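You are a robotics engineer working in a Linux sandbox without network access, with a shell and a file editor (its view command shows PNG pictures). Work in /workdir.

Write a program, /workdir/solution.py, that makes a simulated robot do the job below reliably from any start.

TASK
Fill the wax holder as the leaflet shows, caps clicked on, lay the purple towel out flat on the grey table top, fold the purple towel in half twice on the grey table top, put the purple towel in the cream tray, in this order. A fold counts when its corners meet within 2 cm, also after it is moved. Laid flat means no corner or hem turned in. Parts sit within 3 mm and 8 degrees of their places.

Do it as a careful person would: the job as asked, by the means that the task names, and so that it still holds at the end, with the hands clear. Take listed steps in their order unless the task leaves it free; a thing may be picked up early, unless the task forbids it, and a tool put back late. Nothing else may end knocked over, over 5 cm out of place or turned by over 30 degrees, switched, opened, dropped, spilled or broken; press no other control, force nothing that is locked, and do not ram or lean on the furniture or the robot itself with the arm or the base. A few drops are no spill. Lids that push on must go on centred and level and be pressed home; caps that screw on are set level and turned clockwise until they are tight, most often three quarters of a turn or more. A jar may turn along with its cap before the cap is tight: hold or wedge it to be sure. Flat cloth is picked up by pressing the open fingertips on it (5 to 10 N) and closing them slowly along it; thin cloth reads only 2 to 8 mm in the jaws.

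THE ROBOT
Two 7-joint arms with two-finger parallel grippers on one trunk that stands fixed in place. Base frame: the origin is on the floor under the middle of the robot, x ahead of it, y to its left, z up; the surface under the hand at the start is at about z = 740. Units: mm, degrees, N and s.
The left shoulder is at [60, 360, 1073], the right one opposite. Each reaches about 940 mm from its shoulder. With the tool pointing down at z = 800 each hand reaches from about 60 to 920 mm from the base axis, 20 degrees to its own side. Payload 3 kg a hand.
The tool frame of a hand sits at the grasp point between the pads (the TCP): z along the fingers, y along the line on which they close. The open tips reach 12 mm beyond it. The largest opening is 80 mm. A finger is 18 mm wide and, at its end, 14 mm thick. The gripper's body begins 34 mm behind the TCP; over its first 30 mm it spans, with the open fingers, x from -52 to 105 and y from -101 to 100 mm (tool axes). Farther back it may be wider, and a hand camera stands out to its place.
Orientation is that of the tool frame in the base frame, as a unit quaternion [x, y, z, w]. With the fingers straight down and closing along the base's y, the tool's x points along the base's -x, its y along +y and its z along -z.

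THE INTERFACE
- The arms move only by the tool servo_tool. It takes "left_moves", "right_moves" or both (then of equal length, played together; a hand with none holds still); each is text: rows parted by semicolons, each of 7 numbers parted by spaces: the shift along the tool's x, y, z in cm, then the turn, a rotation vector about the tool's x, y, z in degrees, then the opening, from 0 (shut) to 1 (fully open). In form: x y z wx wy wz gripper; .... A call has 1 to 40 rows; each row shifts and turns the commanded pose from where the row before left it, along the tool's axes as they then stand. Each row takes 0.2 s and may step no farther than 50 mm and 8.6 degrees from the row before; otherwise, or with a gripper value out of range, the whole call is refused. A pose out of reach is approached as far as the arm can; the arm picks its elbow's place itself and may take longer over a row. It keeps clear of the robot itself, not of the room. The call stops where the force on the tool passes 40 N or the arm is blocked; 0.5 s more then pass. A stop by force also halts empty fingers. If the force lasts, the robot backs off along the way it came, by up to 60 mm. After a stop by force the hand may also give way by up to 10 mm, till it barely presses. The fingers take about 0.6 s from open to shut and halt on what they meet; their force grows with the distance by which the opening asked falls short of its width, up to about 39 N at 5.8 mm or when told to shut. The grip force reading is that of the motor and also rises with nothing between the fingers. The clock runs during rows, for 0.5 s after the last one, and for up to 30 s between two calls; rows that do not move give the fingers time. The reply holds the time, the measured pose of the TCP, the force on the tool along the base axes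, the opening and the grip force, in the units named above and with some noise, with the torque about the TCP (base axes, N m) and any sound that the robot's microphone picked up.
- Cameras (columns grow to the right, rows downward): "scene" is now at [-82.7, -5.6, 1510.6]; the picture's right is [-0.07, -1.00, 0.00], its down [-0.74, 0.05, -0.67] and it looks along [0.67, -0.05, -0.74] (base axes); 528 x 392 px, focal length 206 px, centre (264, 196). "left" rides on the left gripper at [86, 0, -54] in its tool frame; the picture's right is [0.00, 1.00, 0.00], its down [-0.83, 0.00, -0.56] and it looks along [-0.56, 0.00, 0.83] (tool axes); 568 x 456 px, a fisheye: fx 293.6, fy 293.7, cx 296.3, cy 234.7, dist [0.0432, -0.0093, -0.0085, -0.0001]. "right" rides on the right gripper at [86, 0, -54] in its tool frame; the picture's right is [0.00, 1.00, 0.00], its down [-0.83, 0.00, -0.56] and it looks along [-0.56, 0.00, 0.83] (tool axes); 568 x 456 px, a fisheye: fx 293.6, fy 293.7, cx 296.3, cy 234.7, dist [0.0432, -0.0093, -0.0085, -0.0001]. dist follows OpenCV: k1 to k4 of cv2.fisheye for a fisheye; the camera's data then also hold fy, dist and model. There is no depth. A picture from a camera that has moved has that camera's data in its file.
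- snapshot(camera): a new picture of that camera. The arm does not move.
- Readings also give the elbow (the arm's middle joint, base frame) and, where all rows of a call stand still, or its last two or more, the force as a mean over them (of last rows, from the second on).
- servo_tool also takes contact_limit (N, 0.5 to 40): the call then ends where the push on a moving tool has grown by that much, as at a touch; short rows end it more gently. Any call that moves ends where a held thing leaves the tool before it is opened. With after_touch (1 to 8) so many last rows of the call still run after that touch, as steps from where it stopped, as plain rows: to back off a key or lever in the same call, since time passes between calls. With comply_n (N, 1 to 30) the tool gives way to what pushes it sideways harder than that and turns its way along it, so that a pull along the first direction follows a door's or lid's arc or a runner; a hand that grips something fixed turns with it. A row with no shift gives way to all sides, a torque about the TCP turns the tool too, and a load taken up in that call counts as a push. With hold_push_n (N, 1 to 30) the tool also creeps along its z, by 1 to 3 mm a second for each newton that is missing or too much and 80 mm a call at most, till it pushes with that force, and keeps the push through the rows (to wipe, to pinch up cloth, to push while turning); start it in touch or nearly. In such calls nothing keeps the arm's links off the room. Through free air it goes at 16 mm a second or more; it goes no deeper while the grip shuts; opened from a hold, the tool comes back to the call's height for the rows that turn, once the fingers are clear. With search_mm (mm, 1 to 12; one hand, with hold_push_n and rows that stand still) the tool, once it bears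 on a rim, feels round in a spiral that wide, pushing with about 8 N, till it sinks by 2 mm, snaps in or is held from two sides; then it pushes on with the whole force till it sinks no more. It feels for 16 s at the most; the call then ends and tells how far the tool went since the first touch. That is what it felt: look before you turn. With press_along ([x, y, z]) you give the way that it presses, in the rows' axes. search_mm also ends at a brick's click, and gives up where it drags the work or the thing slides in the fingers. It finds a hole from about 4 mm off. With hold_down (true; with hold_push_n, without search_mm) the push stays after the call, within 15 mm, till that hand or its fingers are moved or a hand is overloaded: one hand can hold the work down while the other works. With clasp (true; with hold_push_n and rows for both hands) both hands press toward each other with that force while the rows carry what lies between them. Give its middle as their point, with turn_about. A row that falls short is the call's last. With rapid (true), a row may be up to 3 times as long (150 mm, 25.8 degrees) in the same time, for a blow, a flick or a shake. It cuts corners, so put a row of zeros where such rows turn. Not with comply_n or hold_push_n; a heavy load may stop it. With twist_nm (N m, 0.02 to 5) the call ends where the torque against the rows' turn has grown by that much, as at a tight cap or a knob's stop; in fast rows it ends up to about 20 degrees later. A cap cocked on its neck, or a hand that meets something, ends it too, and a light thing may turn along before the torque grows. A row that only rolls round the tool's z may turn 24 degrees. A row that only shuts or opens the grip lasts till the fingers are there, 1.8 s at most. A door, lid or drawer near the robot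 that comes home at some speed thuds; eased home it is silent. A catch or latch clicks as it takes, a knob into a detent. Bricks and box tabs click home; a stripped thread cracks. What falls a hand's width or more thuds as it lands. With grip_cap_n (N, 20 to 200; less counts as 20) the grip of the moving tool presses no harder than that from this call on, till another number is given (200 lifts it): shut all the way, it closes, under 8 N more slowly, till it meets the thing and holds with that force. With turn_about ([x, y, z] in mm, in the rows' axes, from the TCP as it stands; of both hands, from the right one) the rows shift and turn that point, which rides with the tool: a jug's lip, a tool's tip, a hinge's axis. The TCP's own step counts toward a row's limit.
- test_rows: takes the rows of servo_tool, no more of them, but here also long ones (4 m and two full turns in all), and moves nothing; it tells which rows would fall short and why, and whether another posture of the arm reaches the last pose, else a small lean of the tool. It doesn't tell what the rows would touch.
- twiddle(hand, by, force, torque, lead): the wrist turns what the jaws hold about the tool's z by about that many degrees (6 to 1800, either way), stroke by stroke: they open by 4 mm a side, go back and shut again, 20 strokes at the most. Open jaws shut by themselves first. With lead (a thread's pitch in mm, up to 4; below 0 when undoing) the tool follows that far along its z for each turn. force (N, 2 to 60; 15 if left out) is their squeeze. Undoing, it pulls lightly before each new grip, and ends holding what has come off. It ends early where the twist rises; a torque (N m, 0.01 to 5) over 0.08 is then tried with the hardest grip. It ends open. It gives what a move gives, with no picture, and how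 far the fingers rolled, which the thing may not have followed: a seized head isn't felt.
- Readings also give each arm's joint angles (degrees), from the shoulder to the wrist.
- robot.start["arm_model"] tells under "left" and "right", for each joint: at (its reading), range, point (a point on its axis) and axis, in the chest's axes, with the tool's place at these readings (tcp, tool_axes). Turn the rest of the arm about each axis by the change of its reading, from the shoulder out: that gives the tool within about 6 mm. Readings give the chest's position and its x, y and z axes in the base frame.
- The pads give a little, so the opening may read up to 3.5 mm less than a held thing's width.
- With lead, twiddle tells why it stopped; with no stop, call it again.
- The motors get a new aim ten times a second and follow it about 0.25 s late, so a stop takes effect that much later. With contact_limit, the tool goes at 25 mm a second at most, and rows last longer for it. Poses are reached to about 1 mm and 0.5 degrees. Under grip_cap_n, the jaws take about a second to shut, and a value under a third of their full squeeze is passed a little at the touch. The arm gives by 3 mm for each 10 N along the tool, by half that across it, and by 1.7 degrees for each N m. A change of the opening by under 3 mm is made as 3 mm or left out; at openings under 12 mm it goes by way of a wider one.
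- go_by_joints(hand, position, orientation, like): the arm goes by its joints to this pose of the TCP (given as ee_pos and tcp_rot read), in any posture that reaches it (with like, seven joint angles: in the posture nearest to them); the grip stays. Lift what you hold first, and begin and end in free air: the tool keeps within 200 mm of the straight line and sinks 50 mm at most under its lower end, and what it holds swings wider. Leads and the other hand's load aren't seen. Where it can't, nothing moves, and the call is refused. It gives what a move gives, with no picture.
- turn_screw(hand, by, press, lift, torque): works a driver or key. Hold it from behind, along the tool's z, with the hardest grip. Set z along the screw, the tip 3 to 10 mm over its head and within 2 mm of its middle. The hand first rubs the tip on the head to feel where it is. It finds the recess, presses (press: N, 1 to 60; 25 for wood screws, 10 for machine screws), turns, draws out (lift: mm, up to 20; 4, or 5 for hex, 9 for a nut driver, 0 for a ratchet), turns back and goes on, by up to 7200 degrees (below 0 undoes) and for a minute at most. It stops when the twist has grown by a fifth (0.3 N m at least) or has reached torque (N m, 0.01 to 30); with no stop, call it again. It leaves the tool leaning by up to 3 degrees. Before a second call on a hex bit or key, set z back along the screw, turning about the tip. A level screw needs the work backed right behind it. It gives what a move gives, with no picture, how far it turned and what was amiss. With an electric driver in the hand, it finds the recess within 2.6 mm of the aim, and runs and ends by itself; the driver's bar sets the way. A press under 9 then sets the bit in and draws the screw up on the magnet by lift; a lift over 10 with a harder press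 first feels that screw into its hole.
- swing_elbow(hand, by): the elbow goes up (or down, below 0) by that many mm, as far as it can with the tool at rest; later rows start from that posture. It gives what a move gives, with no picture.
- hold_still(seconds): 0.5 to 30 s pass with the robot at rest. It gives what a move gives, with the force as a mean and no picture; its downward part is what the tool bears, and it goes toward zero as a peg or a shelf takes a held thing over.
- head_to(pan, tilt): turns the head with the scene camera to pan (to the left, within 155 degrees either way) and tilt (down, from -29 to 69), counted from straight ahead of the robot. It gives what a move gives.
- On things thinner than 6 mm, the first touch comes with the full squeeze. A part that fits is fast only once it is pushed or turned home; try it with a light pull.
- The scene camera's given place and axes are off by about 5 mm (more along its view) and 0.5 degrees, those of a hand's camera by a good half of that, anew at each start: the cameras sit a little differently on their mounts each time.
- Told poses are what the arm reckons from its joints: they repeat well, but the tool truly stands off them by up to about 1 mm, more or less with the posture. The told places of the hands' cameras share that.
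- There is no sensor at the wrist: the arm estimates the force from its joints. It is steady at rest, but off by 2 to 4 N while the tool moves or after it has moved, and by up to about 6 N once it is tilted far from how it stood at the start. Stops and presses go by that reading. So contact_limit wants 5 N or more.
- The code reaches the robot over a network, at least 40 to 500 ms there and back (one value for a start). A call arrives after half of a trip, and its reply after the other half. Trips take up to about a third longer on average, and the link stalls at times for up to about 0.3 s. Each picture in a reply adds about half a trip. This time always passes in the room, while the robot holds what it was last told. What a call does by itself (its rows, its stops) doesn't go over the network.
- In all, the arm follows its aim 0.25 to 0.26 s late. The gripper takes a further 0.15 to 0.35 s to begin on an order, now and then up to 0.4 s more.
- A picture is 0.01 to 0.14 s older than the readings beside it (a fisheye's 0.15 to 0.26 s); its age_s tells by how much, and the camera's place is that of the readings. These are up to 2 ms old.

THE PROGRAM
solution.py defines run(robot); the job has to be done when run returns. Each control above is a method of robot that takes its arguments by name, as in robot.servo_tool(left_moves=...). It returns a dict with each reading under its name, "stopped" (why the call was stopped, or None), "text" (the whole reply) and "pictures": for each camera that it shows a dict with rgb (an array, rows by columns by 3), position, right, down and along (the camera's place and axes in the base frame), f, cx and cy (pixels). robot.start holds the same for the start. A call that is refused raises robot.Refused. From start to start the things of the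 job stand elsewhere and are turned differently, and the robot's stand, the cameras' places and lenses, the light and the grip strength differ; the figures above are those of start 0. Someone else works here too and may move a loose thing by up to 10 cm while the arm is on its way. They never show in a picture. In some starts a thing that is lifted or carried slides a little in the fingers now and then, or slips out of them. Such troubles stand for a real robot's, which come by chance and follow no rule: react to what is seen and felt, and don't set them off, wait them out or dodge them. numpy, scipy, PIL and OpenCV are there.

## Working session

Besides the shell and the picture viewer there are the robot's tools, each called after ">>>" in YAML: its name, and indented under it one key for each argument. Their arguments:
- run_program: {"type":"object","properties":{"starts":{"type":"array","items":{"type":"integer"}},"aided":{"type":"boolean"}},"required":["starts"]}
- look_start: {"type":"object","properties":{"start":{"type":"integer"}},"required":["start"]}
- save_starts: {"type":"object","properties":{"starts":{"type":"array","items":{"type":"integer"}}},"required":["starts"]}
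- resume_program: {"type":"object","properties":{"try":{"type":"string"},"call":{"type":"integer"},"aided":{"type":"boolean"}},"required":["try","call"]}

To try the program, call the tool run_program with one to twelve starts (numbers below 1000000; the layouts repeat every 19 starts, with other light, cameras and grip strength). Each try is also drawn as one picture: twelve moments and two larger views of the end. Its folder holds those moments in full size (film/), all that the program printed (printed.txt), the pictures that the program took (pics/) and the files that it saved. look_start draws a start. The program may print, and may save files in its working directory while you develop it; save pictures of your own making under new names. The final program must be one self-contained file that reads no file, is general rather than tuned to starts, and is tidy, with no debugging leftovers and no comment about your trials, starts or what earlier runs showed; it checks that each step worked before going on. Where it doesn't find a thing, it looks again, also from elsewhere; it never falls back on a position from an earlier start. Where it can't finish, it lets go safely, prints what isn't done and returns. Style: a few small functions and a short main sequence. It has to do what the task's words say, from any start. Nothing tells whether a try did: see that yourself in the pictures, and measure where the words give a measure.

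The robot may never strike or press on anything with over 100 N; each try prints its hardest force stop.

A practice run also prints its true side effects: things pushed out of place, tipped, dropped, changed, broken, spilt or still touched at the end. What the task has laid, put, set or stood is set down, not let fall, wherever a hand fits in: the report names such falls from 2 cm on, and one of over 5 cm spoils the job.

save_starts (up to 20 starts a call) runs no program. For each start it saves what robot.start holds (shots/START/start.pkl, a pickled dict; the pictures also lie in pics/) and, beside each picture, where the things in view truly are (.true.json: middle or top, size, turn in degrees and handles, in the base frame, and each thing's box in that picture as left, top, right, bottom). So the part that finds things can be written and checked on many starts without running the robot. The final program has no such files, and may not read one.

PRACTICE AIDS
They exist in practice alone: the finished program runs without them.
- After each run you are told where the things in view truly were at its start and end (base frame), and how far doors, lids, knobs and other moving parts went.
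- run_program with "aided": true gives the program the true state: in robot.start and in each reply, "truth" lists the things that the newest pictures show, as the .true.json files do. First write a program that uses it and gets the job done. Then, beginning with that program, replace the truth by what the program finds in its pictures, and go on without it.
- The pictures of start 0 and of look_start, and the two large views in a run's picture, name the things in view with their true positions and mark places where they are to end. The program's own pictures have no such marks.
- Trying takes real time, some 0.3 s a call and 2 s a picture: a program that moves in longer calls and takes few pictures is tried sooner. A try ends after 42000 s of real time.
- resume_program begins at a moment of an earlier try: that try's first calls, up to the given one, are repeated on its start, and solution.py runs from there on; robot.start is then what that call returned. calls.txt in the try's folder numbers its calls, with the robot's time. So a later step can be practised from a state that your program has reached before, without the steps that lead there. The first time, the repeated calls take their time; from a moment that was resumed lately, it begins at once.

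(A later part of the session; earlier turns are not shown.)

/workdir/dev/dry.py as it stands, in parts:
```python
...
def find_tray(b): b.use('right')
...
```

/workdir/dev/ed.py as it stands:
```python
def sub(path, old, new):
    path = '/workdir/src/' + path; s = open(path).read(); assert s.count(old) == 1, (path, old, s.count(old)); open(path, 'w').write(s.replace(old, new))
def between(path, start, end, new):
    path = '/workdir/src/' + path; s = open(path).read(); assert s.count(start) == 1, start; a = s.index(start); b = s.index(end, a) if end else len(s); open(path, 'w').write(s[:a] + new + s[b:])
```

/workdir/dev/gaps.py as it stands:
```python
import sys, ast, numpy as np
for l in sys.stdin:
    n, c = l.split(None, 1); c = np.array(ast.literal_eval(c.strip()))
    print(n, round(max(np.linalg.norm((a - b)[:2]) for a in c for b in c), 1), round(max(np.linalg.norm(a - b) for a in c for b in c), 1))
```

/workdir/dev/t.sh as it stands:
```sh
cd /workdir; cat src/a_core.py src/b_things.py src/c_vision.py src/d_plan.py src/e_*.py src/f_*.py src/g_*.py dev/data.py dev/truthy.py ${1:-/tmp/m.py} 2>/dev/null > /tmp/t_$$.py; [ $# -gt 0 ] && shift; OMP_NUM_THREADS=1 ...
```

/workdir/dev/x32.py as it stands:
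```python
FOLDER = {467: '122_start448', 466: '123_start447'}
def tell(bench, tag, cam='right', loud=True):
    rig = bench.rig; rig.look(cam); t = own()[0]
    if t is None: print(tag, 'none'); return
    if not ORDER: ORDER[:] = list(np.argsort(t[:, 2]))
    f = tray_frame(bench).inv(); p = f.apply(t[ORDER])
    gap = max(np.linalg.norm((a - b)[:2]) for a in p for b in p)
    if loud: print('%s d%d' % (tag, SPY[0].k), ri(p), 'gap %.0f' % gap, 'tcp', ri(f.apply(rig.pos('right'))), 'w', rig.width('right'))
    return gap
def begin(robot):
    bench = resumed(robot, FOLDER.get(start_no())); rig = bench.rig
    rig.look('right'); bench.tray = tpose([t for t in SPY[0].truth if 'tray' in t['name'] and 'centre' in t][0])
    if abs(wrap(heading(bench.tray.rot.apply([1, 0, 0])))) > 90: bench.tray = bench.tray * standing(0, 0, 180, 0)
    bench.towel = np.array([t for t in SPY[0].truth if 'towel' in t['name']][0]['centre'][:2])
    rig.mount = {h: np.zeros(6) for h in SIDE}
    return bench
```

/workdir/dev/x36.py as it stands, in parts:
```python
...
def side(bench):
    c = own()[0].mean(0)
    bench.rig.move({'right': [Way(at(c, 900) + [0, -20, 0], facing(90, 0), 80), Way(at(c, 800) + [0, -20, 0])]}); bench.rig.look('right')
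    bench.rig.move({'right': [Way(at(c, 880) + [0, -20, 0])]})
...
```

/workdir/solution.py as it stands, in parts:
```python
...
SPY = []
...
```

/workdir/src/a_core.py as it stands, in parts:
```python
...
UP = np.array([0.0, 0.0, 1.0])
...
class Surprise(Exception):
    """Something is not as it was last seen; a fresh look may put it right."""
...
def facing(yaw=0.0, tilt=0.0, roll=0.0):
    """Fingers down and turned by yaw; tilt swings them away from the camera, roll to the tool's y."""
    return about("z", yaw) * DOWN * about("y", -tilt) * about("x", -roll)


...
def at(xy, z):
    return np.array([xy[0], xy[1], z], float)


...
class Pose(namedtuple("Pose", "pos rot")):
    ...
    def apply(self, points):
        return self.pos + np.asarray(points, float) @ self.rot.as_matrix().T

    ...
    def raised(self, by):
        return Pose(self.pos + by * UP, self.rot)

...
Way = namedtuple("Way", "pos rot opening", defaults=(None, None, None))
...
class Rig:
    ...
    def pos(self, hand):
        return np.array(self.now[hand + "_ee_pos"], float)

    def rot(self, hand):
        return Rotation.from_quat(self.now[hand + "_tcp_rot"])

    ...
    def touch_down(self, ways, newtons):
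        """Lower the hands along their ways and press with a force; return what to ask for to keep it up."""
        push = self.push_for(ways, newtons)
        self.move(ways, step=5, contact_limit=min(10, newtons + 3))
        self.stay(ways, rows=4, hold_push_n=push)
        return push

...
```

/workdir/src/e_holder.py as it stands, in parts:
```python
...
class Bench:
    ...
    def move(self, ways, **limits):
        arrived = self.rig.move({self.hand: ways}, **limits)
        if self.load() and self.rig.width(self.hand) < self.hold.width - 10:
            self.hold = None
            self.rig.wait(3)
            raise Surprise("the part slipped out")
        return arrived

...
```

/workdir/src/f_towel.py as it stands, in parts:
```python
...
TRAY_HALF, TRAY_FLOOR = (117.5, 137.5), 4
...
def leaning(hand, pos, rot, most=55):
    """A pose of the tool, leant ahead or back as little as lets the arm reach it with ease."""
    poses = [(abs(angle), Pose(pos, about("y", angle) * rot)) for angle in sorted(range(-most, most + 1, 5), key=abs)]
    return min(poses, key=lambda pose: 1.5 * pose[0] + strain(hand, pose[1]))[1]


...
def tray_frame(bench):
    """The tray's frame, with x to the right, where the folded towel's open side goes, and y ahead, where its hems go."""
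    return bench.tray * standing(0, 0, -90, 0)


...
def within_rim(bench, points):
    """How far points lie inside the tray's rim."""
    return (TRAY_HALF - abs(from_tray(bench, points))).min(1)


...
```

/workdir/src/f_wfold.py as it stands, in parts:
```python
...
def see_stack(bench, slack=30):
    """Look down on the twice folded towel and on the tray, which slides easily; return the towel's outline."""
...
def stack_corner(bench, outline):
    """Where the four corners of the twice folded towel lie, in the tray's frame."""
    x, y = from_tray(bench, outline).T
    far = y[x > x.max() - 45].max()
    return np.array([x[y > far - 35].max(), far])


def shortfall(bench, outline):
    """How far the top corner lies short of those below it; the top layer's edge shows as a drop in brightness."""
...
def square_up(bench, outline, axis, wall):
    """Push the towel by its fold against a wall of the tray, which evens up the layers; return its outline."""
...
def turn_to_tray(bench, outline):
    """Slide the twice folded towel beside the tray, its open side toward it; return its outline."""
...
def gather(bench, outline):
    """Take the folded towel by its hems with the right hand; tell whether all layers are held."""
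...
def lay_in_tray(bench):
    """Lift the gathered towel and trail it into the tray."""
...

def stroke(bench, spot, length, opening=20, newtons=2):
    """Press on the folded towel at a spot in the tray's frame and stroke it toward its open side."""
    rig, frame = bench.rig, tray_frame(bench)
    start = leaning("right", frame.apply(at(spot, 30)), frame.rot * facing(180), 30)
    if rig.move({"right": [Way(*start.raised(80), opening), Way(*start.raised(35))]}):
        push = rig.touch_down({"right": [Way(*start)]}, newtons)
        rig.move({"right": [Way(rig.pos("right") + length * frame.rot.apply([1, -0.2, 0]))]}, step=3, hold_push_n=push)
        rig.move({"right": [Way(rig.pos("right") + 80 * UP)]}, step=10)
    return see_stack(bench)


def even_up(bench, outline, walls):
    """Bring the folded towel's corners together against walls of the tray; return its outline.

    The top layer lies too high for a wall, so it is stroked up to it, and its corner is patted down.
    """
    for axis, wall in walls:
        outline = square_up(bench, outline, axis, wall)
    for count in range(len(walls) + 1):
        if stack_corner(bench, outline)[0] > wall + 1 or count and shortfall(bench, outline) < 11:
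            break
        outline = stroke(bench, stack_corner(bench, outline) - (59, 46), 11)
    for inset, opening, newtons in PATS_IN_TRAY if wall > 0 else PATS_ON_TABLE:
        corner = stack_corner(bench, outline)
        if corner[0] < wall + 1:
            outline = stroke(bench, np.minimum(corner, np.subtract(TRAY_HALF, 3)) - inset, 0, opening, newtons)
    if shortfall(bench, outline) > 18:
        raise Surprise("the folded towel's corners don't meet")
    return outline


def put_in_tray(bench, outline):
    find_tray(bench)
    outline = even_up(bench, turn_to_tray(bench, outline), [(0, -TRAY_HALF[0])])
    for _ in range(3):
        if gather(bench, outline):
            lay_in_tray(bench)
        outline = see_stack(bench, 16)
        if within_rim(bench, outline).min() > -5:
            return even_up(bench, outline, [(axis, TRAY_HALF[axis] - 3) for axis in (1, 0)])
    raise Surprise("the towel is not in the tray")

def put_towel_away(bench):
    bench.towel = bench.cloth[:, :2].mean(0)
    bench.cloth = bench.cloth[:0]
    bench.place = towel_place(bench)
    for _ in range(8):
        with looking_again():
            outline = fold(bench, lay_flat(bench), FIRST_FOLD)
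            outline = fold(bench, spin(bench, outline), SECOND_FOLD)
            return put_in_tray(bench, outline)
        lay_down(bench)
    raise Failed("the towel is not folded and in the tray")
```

```bash
cd /workdir && cp bak/src_137/f_wfold.py src/f_wfold.py && PYTHONPATH=dev python3 - <<'E'
from ed import *
f = 'src/f_wfold.py'
s = open(f).read()
a = s.index('def stroke(')
s = s[:a] + '''def stroke(bench, spot, length, opening=20, newtons=2):
    """Press on the folded towel at a spot in the tray's frame and stroke it toward its open side."""
    rig, frame = bench.rig, tray_frame(bench)
    start = leaning("right", frame.apply(at(spot, 29)), frame.rot * facing(180), 30)
    if rig.move({"right": [Way(*start.raised(80), opening), Way(*start.raised(40))]}):
        push = rig.touch_down({"right": [Way(*start)]}, newtons)
        rig.move({"right": [Way(rig.pos("right") + length * frame.rot.apply([1, -0.2, 0]))]}, step=3, hold_push_n=push)
        rig.move({"right": [Way(rig.pos("right") + 80 * UP)]}, step=10)
    return see_stack(bench)


def even_up(bench, outline, walls):
    """Bring the folded towel's corners together against walls of the tray; return its outline.

    The top layer lies too high for a wall, so it is stroked up to it.
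    """
    for axis, wall in walls:
        outline = square_up(bench, outline, axis, wall)
    for count in range(len(walls) + 1):
        if stack_corner(bench, outline)[0] > wall + 1 or count and shortfall(bench, outline) < 11:
            break
        outline = stroke(bench, stack_corner(bench, outline) - (59, 46), 11)
    return outline


def top_corner(bench, outline):
    """Where the folded towel's top corner lies in the tray's frame; it has to meet those below it."""
    short = shortfall(bench, outline)
    if short > 18:
        raise Surprise("the folded towel's corners don't meet")
    return stack_corner(bench, outline) - (short, 0)


def tidy_beside_tray(bench, outline):
    """Even the towel up against the outside of the tray and pat it down; return its outline."""
    outline = even_up(bench, outline, [(0, -TRAY_HALF[0])])
    if stack_corner(bench, outline)[0] < 1 - TRAY_HALF[0]:
        outline = stroke(bench, stack_corner(bench, outline) - (30, 34), 1)
    top_corner(bench, outline)
    return outline


def tidy_in_tray(bench, outline):
    """Even the towel up in a corner of the tray and press its top corner down on the others."""
    corner = top_corner(bench, even_up(bench, outline, [(axis, TRAY_HALF[axis] - 3) for axis in (1, 0)]))
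    if corner[0] < TRAY_HALF[0] + 1:
        stroke(bench, np.minimum(corner - (4, 10), np.subtract(TRAY_HALF, (15, 20))), 0, opening=0, newtons=8)


def put_in_tray(bench, outline):
    find_tray(bench)
    outline = tidy_beside_tray(bench, turn_to_tray(bench, outline))
    for _ in range(3):
        if gather(bench, outline):
            lay_in_tray(bench)
        outline = see_stack(bench, 16)
        if within_rim(bench, outline).min() > -5:
            return tidy_in_tray(bench, outline)
    raise Surprise("the towel is not in the tray")


''' + s[s.index('def put_towel_away('):]
s = s.replace('frame.apply(at(spot, 29)), frame.rot * facing(180), 30)', 'frame.apply(at(spot, 30)), frame.rot * facing(180), 30)').replace('Way(*start.raised(80), opening), Way(*start.raised(40))', 'Way(*start.raised(80), opening), Way(*start.raised(35))')
open(f, 'w').write(s)
E
diff bak/src_137/f_wfold.py src/f_wfold.py; sh dev/t.sh dev/dry.py 2>&1 | tail -3
cat > dev/x39.py <<'E'
FOLDER.update({489: '123_start451'})
def run(robot):
    bench = begin(robot); o = see_stack(bench); tell(bench, 'start')
    globals()['even_up'] = lambda b, o, w: o
    tidy_in_tray(bench, o); tell(bench, 'end')
E
sh dev/b.sh dev/tw.py dev/fl.py dev/x32.py dev/x39.py
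```

```text
248,249c248,249
< def stroke(bench, spot, length):
<     """Press lightly on the folded towel at a spot in the tray's frame and stroke it toward its open side."""
---
> def stroke(bench, spot, length, opening=20, newtons=2):
>     """Press on the folded towel at a spot in the tray's frame and stroke it toward its open side."""
252,253c252,253
<     if rig.move({"right": [Way(*start.raised(80), 20), Way(*start.raised(35))]}):
<         push = rig.touch_down({"right": [Way(*start)]}, 2)
---
>     if rig.move({"right": [Way(*start.raised(80), opening), Way(*start.raised(35))]}):
>         push = rig.touch_down({"right": [Way(*start)]}, newtons)
262c262
<     The top layer lies too high for a wall, so it is stroked up to it, and its corner is patted down.
---
>     The top layer lies too high for a wall, so it is stroked up to it.
270,272c270,276
<     if stack_corner(bench, outline)[0] < wall + 1:
<         outline = stroke(bench, stack_corner(bench, outline) - (30, 34), 1)
<     if shortfall(bench, outline) > 18:
---
>     return outline
> 
> 
> def top_corner(bench, outline):
>     """Where the folded towel's top corner lies in the tray's frame; it has to meet those below it."""
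>     short = shortfall(bench, outline)
>     if short > 18:
273a278,286
>     return stack_corner(bench, outline) - (short, 0)
> 
> 
> def tidy_beside_tray(bench, outline):
>     """Even the towel up against the outside of the tray and pat it down; return its outline."""
>     outline = even_up(bench, outline, [(0, -TRAY_HALF[0])])
>     if stack_corner(bench, outline)[0] < 1 - TRAY_HALF[0]:
>         outline = stroke(bench, stack_corner(bench, outline) - (30, 34), 1)
>     top_corner(bench, outline)
276a290,296
> def tidy_in_tray(bench, outline):
>     """Even the towel up in a corner of the tray and press its top corner down on the others."""
>     corner = top_corner(bench, even_up(bench, outline, [(axis, TRAY_HALF[axis] - 3) for axis in (1, 0)]))
>     if corner[0] < TRAY_HALF[0] + 1:
>         stroke(bench, np.minimum(corner - (4, 10), np.subtract(TRAY_HALF, (15, 20))), 0, opening=0, newtons=8)
> 
> 
279c299
<     outline = even_up(bench, turn_to_tray(bench, outline), [(0, -TRAY_HALF[0])])
---
>     outline = tidy_beside_tray(bench, turn_to_tray(bench, outline))
285c305
<             return even_up(bench, outline, [(axis, TRAY_HALF[axis] - 3) for axis in (1, 0)])
---
>             return tidy_in_tray(bench, outline)
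dry ok 148
dry ok 148
```

>>> resume_program:
  try: "137_start489"
  call: 506
  aided: true

```text
start 489: the program ran to its end; ended at 1091 s after 17 calls; force stops 0; side effects: none; picture: runs/139_start489/film.png
truly, at the start (base frame, mm): wooden holder middle [586.0, 277.0, 757.0], turned 114.0 degrees; yellow wax cartridge middle [762.0, 263.0, 800.0], turned -47.0 degrees; pink wax cartridge middle [824.0, 201.0, 800.0], turned -55.0 degrees; green oil bottle middle [738.0, 435.0, 788.0], turned -162.0 degrees; blue talc shaker middle [825.0, 86.0, 780.0], turned 164.0 degrees; cartridge cap middle [727.0, 370.0, 753.0], turned -108.0 degrees; cartridge cap middle [829.0, 363.0, 753.0], turned 154.0 degrees; talc cap middle [831.0, 450.0, 748.0], turned -161.0 degrees; purple towel middle [686.0, -42.0, 771.0], its own corners [[611.0, -94.0, 743.0], [719.0, -42.0, 744.0], [796.0, 65.0, 756.0], [555.0, -4.0, 745.0]], 26% lying open; grey table top top [810.0, 0.0, 740.0], turned -90.0 degrees; cream tray inside top [615.0, -335.0, 744.0], turned -90.0 degrees; cream tray middle [615.0, -335.0, 754.0], turned -90.0 degrees
truly, at the end (base frame, mm): wooden holder middle [587.0, 277.0, 757.0], turned 114.0 degrees; yellow wax cartridge middle [573.0, 231.0, 806.0], turned -66.0 degrees; pink wax cartridge middle [544.0, 296.0, 806.0], turned -66.0 degrees; green oil bottle middle [625.0, 254.0, 794.0], turned 83.0 degrees; blue talc shaker middle [597.0, 320.0, 786.0], turned 51.0 degrees; cartridge cap middle [544.0, 296.0, 859.0], turned -66.0 degrees; cartridge cap middle [573.0, 231.0, 859.0], turned 114.0 degrees; talc cap middle [597.0, 320.0, 825.0], turned 126.0 degrees; purple towel middle [649.0, -383.0, 757.0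], its own corners [[745.0, -442.0, 747.0], [738.0, -454.0, 763.0], [741.0, -455.0, 747.0], [745.0, -450.0, 749.0]], 25% lying open; grey table top top [810.0, 0.0, 740.0], turned -90.0 degrees; cream tray inside top [615.0, -340.0, 744.0], turned -91.0 degrees; cream tray middle [615.0, -340.0, 754.0], turned -91.0 degrees
r13 start d3 [[104,133,7],[116,129,9],[110,133,9],[117,127,45]] gap 13 tcp [47,36,220] w 79.9
s14 end d5 [[102,133,7],[115,129,7],[110,133,9],[114,126,23]] gap 14 tcp [39,30,221] w 79.7
```

```bash
cd /workdir && cat src/*.py > solution.py && python3 -c "import solution" && cp solution.py bak/solution_140.py && cp -r src bak/src_140 && grep -c "truth\|pickle\|SPY" solution.py
```

```text
0
```

>>> run_program:
  starts: [494,495,496,497]

```text
start 494: the program ran to its end; ended at 972 s after 447 calls; force stops 0; side effects: none; picture: runs/140_start494/film.png
truly, at the start (base frame, mm): wooden holder middle [481.0, 319.0, 757.0], turned -90.0 degrees; yellow wax cartridge middle [759.0, 122.0, 800.0], turned 152.0 degrees; pink wax cartridge middle [592.0, 348.0, 800.0], turned -95.0 degrees; green oil bottle middle [751.0, 357.0, 788.0], turned -103.0 degrees; blue talc shaker middle [667.0, 192.0, 780.0], turned 85.0 degrees; cartridge cap middle [614.0, 282.0, 753.0], turned -4.0 degrees; cartridge cap middle [600.0, 142.0, 753.0], turned -19.0 degrees; talc cap middle [625.0, 460.0, 748.0], turned -159.0 degrees; purple towel middle [575.0, -109.0, 766.0], its own corners [[517.0, -181.0, 743.0], [609.0, -105.0, 742.0], [653.0, 21.0, 756.0], [438.0, -98.0, 744.0]], 27% lying open; grey table top top [760.0, -50.0, 740.0], turned -90.0 degrees; cream tray inside top [565.0, -385.0, 744.0], turned -90.0 degrees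; waxing leaflet middle [933.0, 91.0, 873.0], turned -82.0 degrees; cream tray middle [565.0, -385.0, 754.0], turned -90.0 degrees
truly, at the end (base frame, mm): wooden holder middle [481.0, 319.0, 757.0], turned -90.0 degrees; yellow wax cartridge middle [514.0, 355.0, 806.0], turned 90.0 degrees; pink wax cartridge middle [515.0, 283.0, 806.0], turned -90.0 degrees; green oil bottle middle [455.0, 355.0, 794.0], turned -57.0 degrees; blue talc shaker middle [457.0, 283.0, 786.0], turned -167.0 degrees; cartridge cap middle [514.0, 355.0, 859.0], turned 90.0 degrees; cartridge cap middle [515.0, 283.0, 859.0], turned -90.0 degrees; talc cap middle [457.0, 283.0, 825.0], turned -36.0 degrees; purple towel middle [594.0, -434.0, 757.0], its own corners [[680.0, -505.0, 747.0], [692.0, -492.0, 775.0], [682.0, -508.0, 757.0], [688.0, -506.0, 752.0]], 25% lying open; grey table top top [760.0, -50.0, 740.0], turned -90.0 degrees; cream tray inside top [564.0, -393.0, 744.0], turned -92.0 degrees; cream tray middle [564.0, -393.0, 754.0], turned -92.0 degrees
done

start 495: the program ran to its end; ended at 2354 s after 1298 calls; force stops 0; side effects: none; picture: runs/140_start495/film.png
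truly, at the start (base frame, mm): wooden holder middle [591.0, 407.0, 757.0], turned 95.0 degrees; yellow wax cartridge middle [832.0, 237.0, 800.0], turned -114.0 degrees; pink wax cartridge middle [695.0, 198.0, 800.0], turned -141.0 degrees; green oil bottle middle [686.0, 539.0, 788.0], turned -173.0 degrees; blue talc shaker middle [603.0, 151.0, 780.0], turned 142.0 degrees; cartridge cap middle [750.0, 394.0, 753.0], turned 105.0 degrees; cartridge cap middle [776.0, 322.0, 753.0], turned -27.0 degrees; talc cap middle [920.0, 232.0, 748.0], turned 107.0 degrees; purple towel middle [679.0, -7.0, 767.0], its own corners [[595.0, -49.0, 743.0], [712.0, -18.0, 744.0], [817.0, 75.0, 755.0], [561.0, 55.0, 745.0]], 28% lying open; grey table top top [860.0, 0.0, 740.0], turned -90.0 degrees; cream tray inside top [665.0, -335.0, 744.0], turned -90.0 degrees; cream tray middle [665.0, -335.0, 754.0], turned -90.0 degrees
truly, at the end (base frame, mm): wooden holder middle [592.0, 407.0, 757.0], turned 95.0 degrees; yellow wax cartridge middle [564.0, 369.0, 806.0], turned -85.0 degrees; pink wax cartridge middle [557.0, 440.0, 806.0], turned -85.0 degrees; green oil bottle middle [621.0, 374.0, 794.0], turned 46.0 degrees; blue talc shaker middle [615.0, 445.0, 786.0], turned 58.0 degrees; cartridge cap middle [557.0, 440.0, 859.0], turned 96.0 degrees; cartridge cap middle [564.0, 369.0, 859.0], turned -85.0 degrees; talc cap middle [615.0, 445.0, 825.0], turned -45.0 degrees; purple towel middle [693.0, -391.0, 756.0], its own corners [[784.0, -452.0, 774.0], [792.0, -462.0, 747.0], [791.0, -462.0, 752.0], [785.0, -464.0, 756.0]], 26% lying open; grey table top top [860.0, 0.0, 740.0], turned -90.0 degrees; cream tray inside top [663.0, -348.0, 744.0], turned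 -92.0 degrees; cream tray middle [663.0, -348.0, 754.0], turned -92.0 degrees
looking again: the fold's corners don't meet
looking again: the towel's corner can't be taken
looking again: the folded towel's corners don't meet
looking again: the towel's corner can't be taken
done

start 496: the program ran to its end; ended at 1049 s after 589 calls; force stops 0; side effects: none; picture: runs/140_start496/film.png
truly, at the start (base frame, mm): wooden holder middle [316.0, 311.0, 757.0], turned -102.0 degrees; yellow wax cartridge middle [580.0, 12.0, 800.0], turned -19.0 degrees; pink wax cartridge middle [520.0, 346.0, 800.0], turned 45.0 degrees; green oil bottle middle [302.0, 458.0, 788.0], turned 22.0 degrees; blue talc shaker middle [502.0, 137.0, 780.0], turned 127.0 degrees; cartridge cap middle [447.0, 420.0, 753.0], turned -33.0 degrees; cartridge cap middle [296.0, 116.0, 753.0], turned -75.0 degrees; talc cap middle [617.0, 130.0, 748.0], turned -87.0 degrees; purple towel middle [391.0, -99.0, 769.0], its own corners [[330.0, -164.0, 743.0], [423.0, -90.0, 743.0], [477.0, 33.0, 752.0], [260.0, -73.0, 750.0]], 26% lying open; grey table top top [560.0, -50.0, 740.0], turned -90.0 degrees; cream tray inside top [365.0, -385.0, 744.0], turned -90.0 degrees; waxing leaflet middle [789.0, 75.0, 873.0], turned -94.0 degrees
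truly, at the end (base frame, mm): wooden holder middle [316.0, 311.0, 757.0], turned -102.0 degrees; yellow wax cartridge middle [356.0, 340.0, 806.0], turned -102.0 degrees; pink wax cartridge middle [340.0, 268.0, 806.0], turned 78.0 degrees; green oil bottle middle [298.0, 352.0, 794.0], turned 2.0 degrees; blue talc shaker middle [283.0, 282.0, 786.0], turned 21.0 degrees; cartridge cap middle [356.0, 340.0, 859.0], turned 78.0 degrees; cartridge cap middle [340.0, 268.0, 859.0], turned -102.0 degrees; talc cap middle [283.0, 282.0, 825.0], turned -88.0 degrees; purple towel middle [394.0, -429.0, 756.0], its own corners [[481.0, -499.0, 750.0], [478.0, -500.0, 755.0], [494.0, -499.0, 755.0], [496.0, -494.0, 747.0]], 25% lying open; grey table top top [560.0, -50.0, 740.0], turned -90.0 degrees; cream tray inside top [365.0, -387.0, 744.0], turned -90.0 degrees; cream tray middle [365.0, -387.0, 754.0], turned -90.0 degrees
looking again: the cartridge cap is not where it was
done

start 497: the program ran to its end; ended at 865 s after 429 calls; force stops 0; side effects: none; picture: runs/140_start497/film.png
truly, at the start (base frame, mm): wooden holder middle [683.0, 332.0, 757.0], turned 180.0 degrees; yellow wax cartridge middle [648.0, 213.0, 800.0], turned 64.0 degrees; pink wax cartridge middle [575.0, 416.0, 800.0], turned 74.0 degrees; green oil bottle middle [639.0, 540.0, 788.0], turned -2.0 degrees; blue talc shaker middle [744.0, 202.0, 780.0], turned -41.0 degrees; cartridge cap middle [826.0, 214.0, 753.0], turned -140.0 degrees; cartridge cap middle [563.0, 168.0, 753.0], turned -81.0 degrees; talc cap middle [824.0, 387.0, 748.0], turned 146.0 degrees; purple towel middle [628.0, -24.0, 770.0], its own corners [[558.0, -80.0, 743.0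], [665.0, -28.0, 744.0], [741.0, 82.0, 754.0], [500.0, 17.0, 744.0]], 27% lying open; grey table top top [810.0, 0.0, 740.0], turned -90.0 degrees; cream tray inside top [615.0, -335.0, 744.0], turned -90.0 degrees; cream tray middle [615.0, -335.0, 754.0], turned -90.0 degrees
truly, at the end (base frame, mm): wooden holder middle [684.0, 332.0, 757.0], turned 180.0 degrees; yellow wax cartridge middle [721.0, 301.0, 806.0], turned 180.0 degrees; pink wax cartridge middle [648.0, 299.0, 806.0], turned -180.0 degrees; green oil bottle middle [721.0, 358.0, 794.0], turned -66.0 degrees; blue talc shaker middle [649.0, 359.0, 786.0], turned -18.0 degrees; cartridge cap middle [648.0, 299.0, 859.0], turned -180.0 degrees; cartridge cap middle [721.0, 301.0, 859.0], turned 0.0 degrees; talc cap middle [649.0, 359.0, 825.0], turned -119.0 degrees; purple towel middle [641.0, -395.0, 756.0], its own corners [[736.0, -465.0, 747.0], [738.0, -456.0, 774.0], [725.0, -472.0, 749.0], [727.0, -468.0, 747.0]], 26% lying open; grey table top top [810.0, 0.0, 740.0], turned -90.0 degrees; cream tray inside top [613.0, -354.0, 744.0], turned -93.0 degrees; cream tray middle [613.0, -354.0, 754.0], turned -93.0 degrees
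done
```

```bash
cd /workdir && python3 dev/gaps.py <<'E'
494 [[680.0, -505.0, 747.0], [692.0, -492.0, 775.0], [682.0, -508.0, 757.0], [688.0, -506.0, 752.0]]
495 [[784.0, -452.0, 774.0], [792.0, -462.0, 747.0], [791.0, -462.0, 752.0], [785.0, -464.0, 756.0]]
496 [[481.0, -499.0, 750.0], [478.0, -500.0, 755.0], [494.0, -499.0, 755.0], [496.0, -494.0, 747.0]]
497 [[736.0, -465.0, 747.0], [738.0, -456.0, 774.0], [725.0, -472.0, 749.0], [727.0, -468.0, 747.0]]
E
cp bak/src_137/*.py src/ && cp bak/solution_137.py solution.py && cmp <(cat src/*.py) solution.py && python3 -c "import solution; print('restored', solution.run)"; grep -nE "truth|pickle|SPY|open\(|imwrite|start ?[0-9]" solution.py; grep -E "^(import|from) " solution.py
```

```text
494 18.9 33.1
495 12.8 29.9
496 19.0 20.6
497 20.6 32.4
restored <function run at 0x7f821ad4f100>
from collections import namedtuple
from contextlib import contextmanager
from functools import lru_cache
from itertools import product
import cv2
import numpy as np
from scipy import ndimage
from scipy.spatial import cKDTree
from scipy.spatial.transform import Rotation
```

View /workdir/runs/137_start493/film.png

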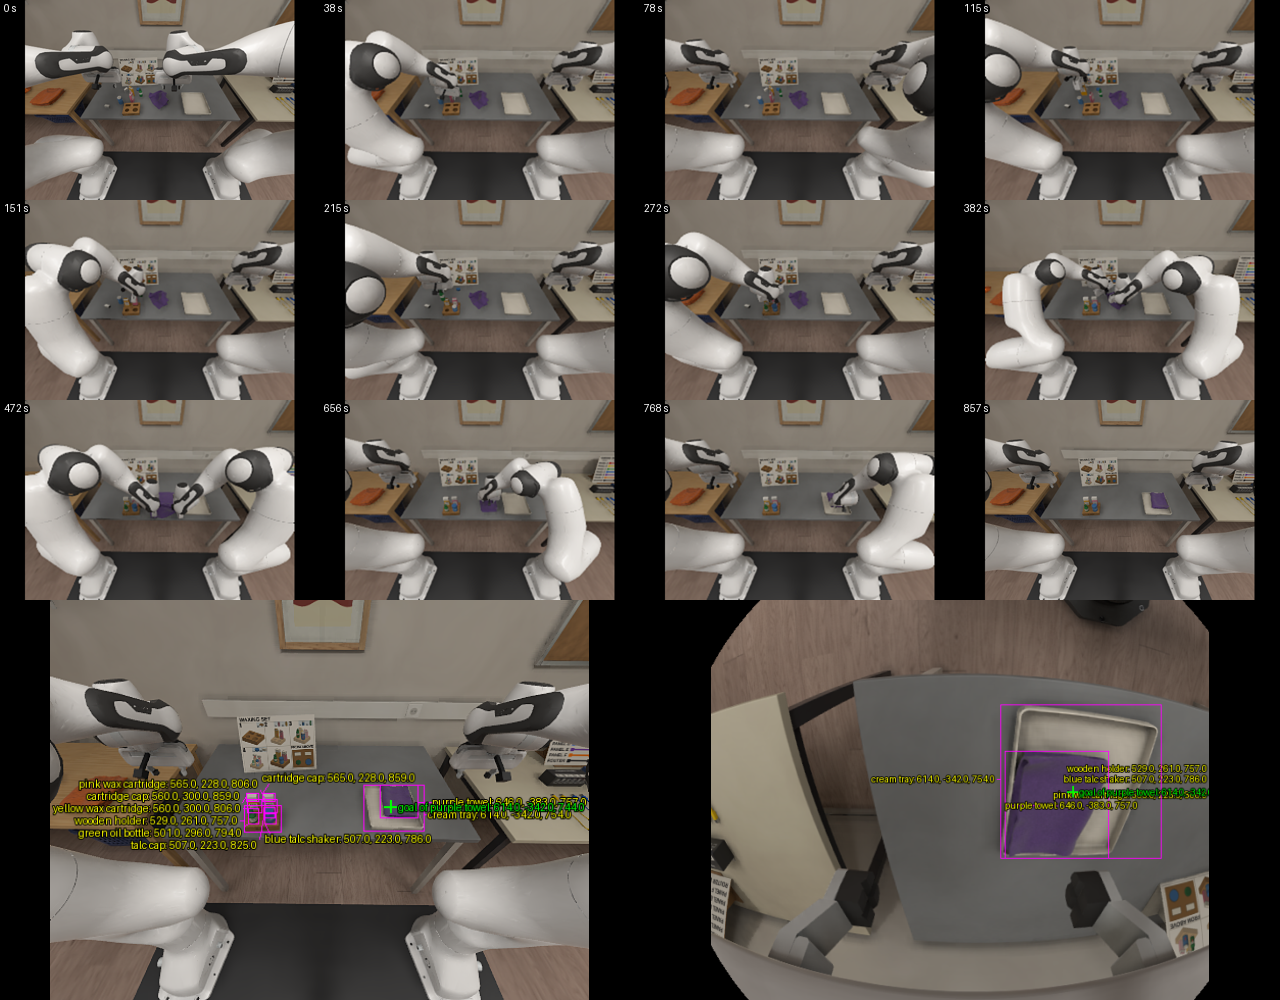

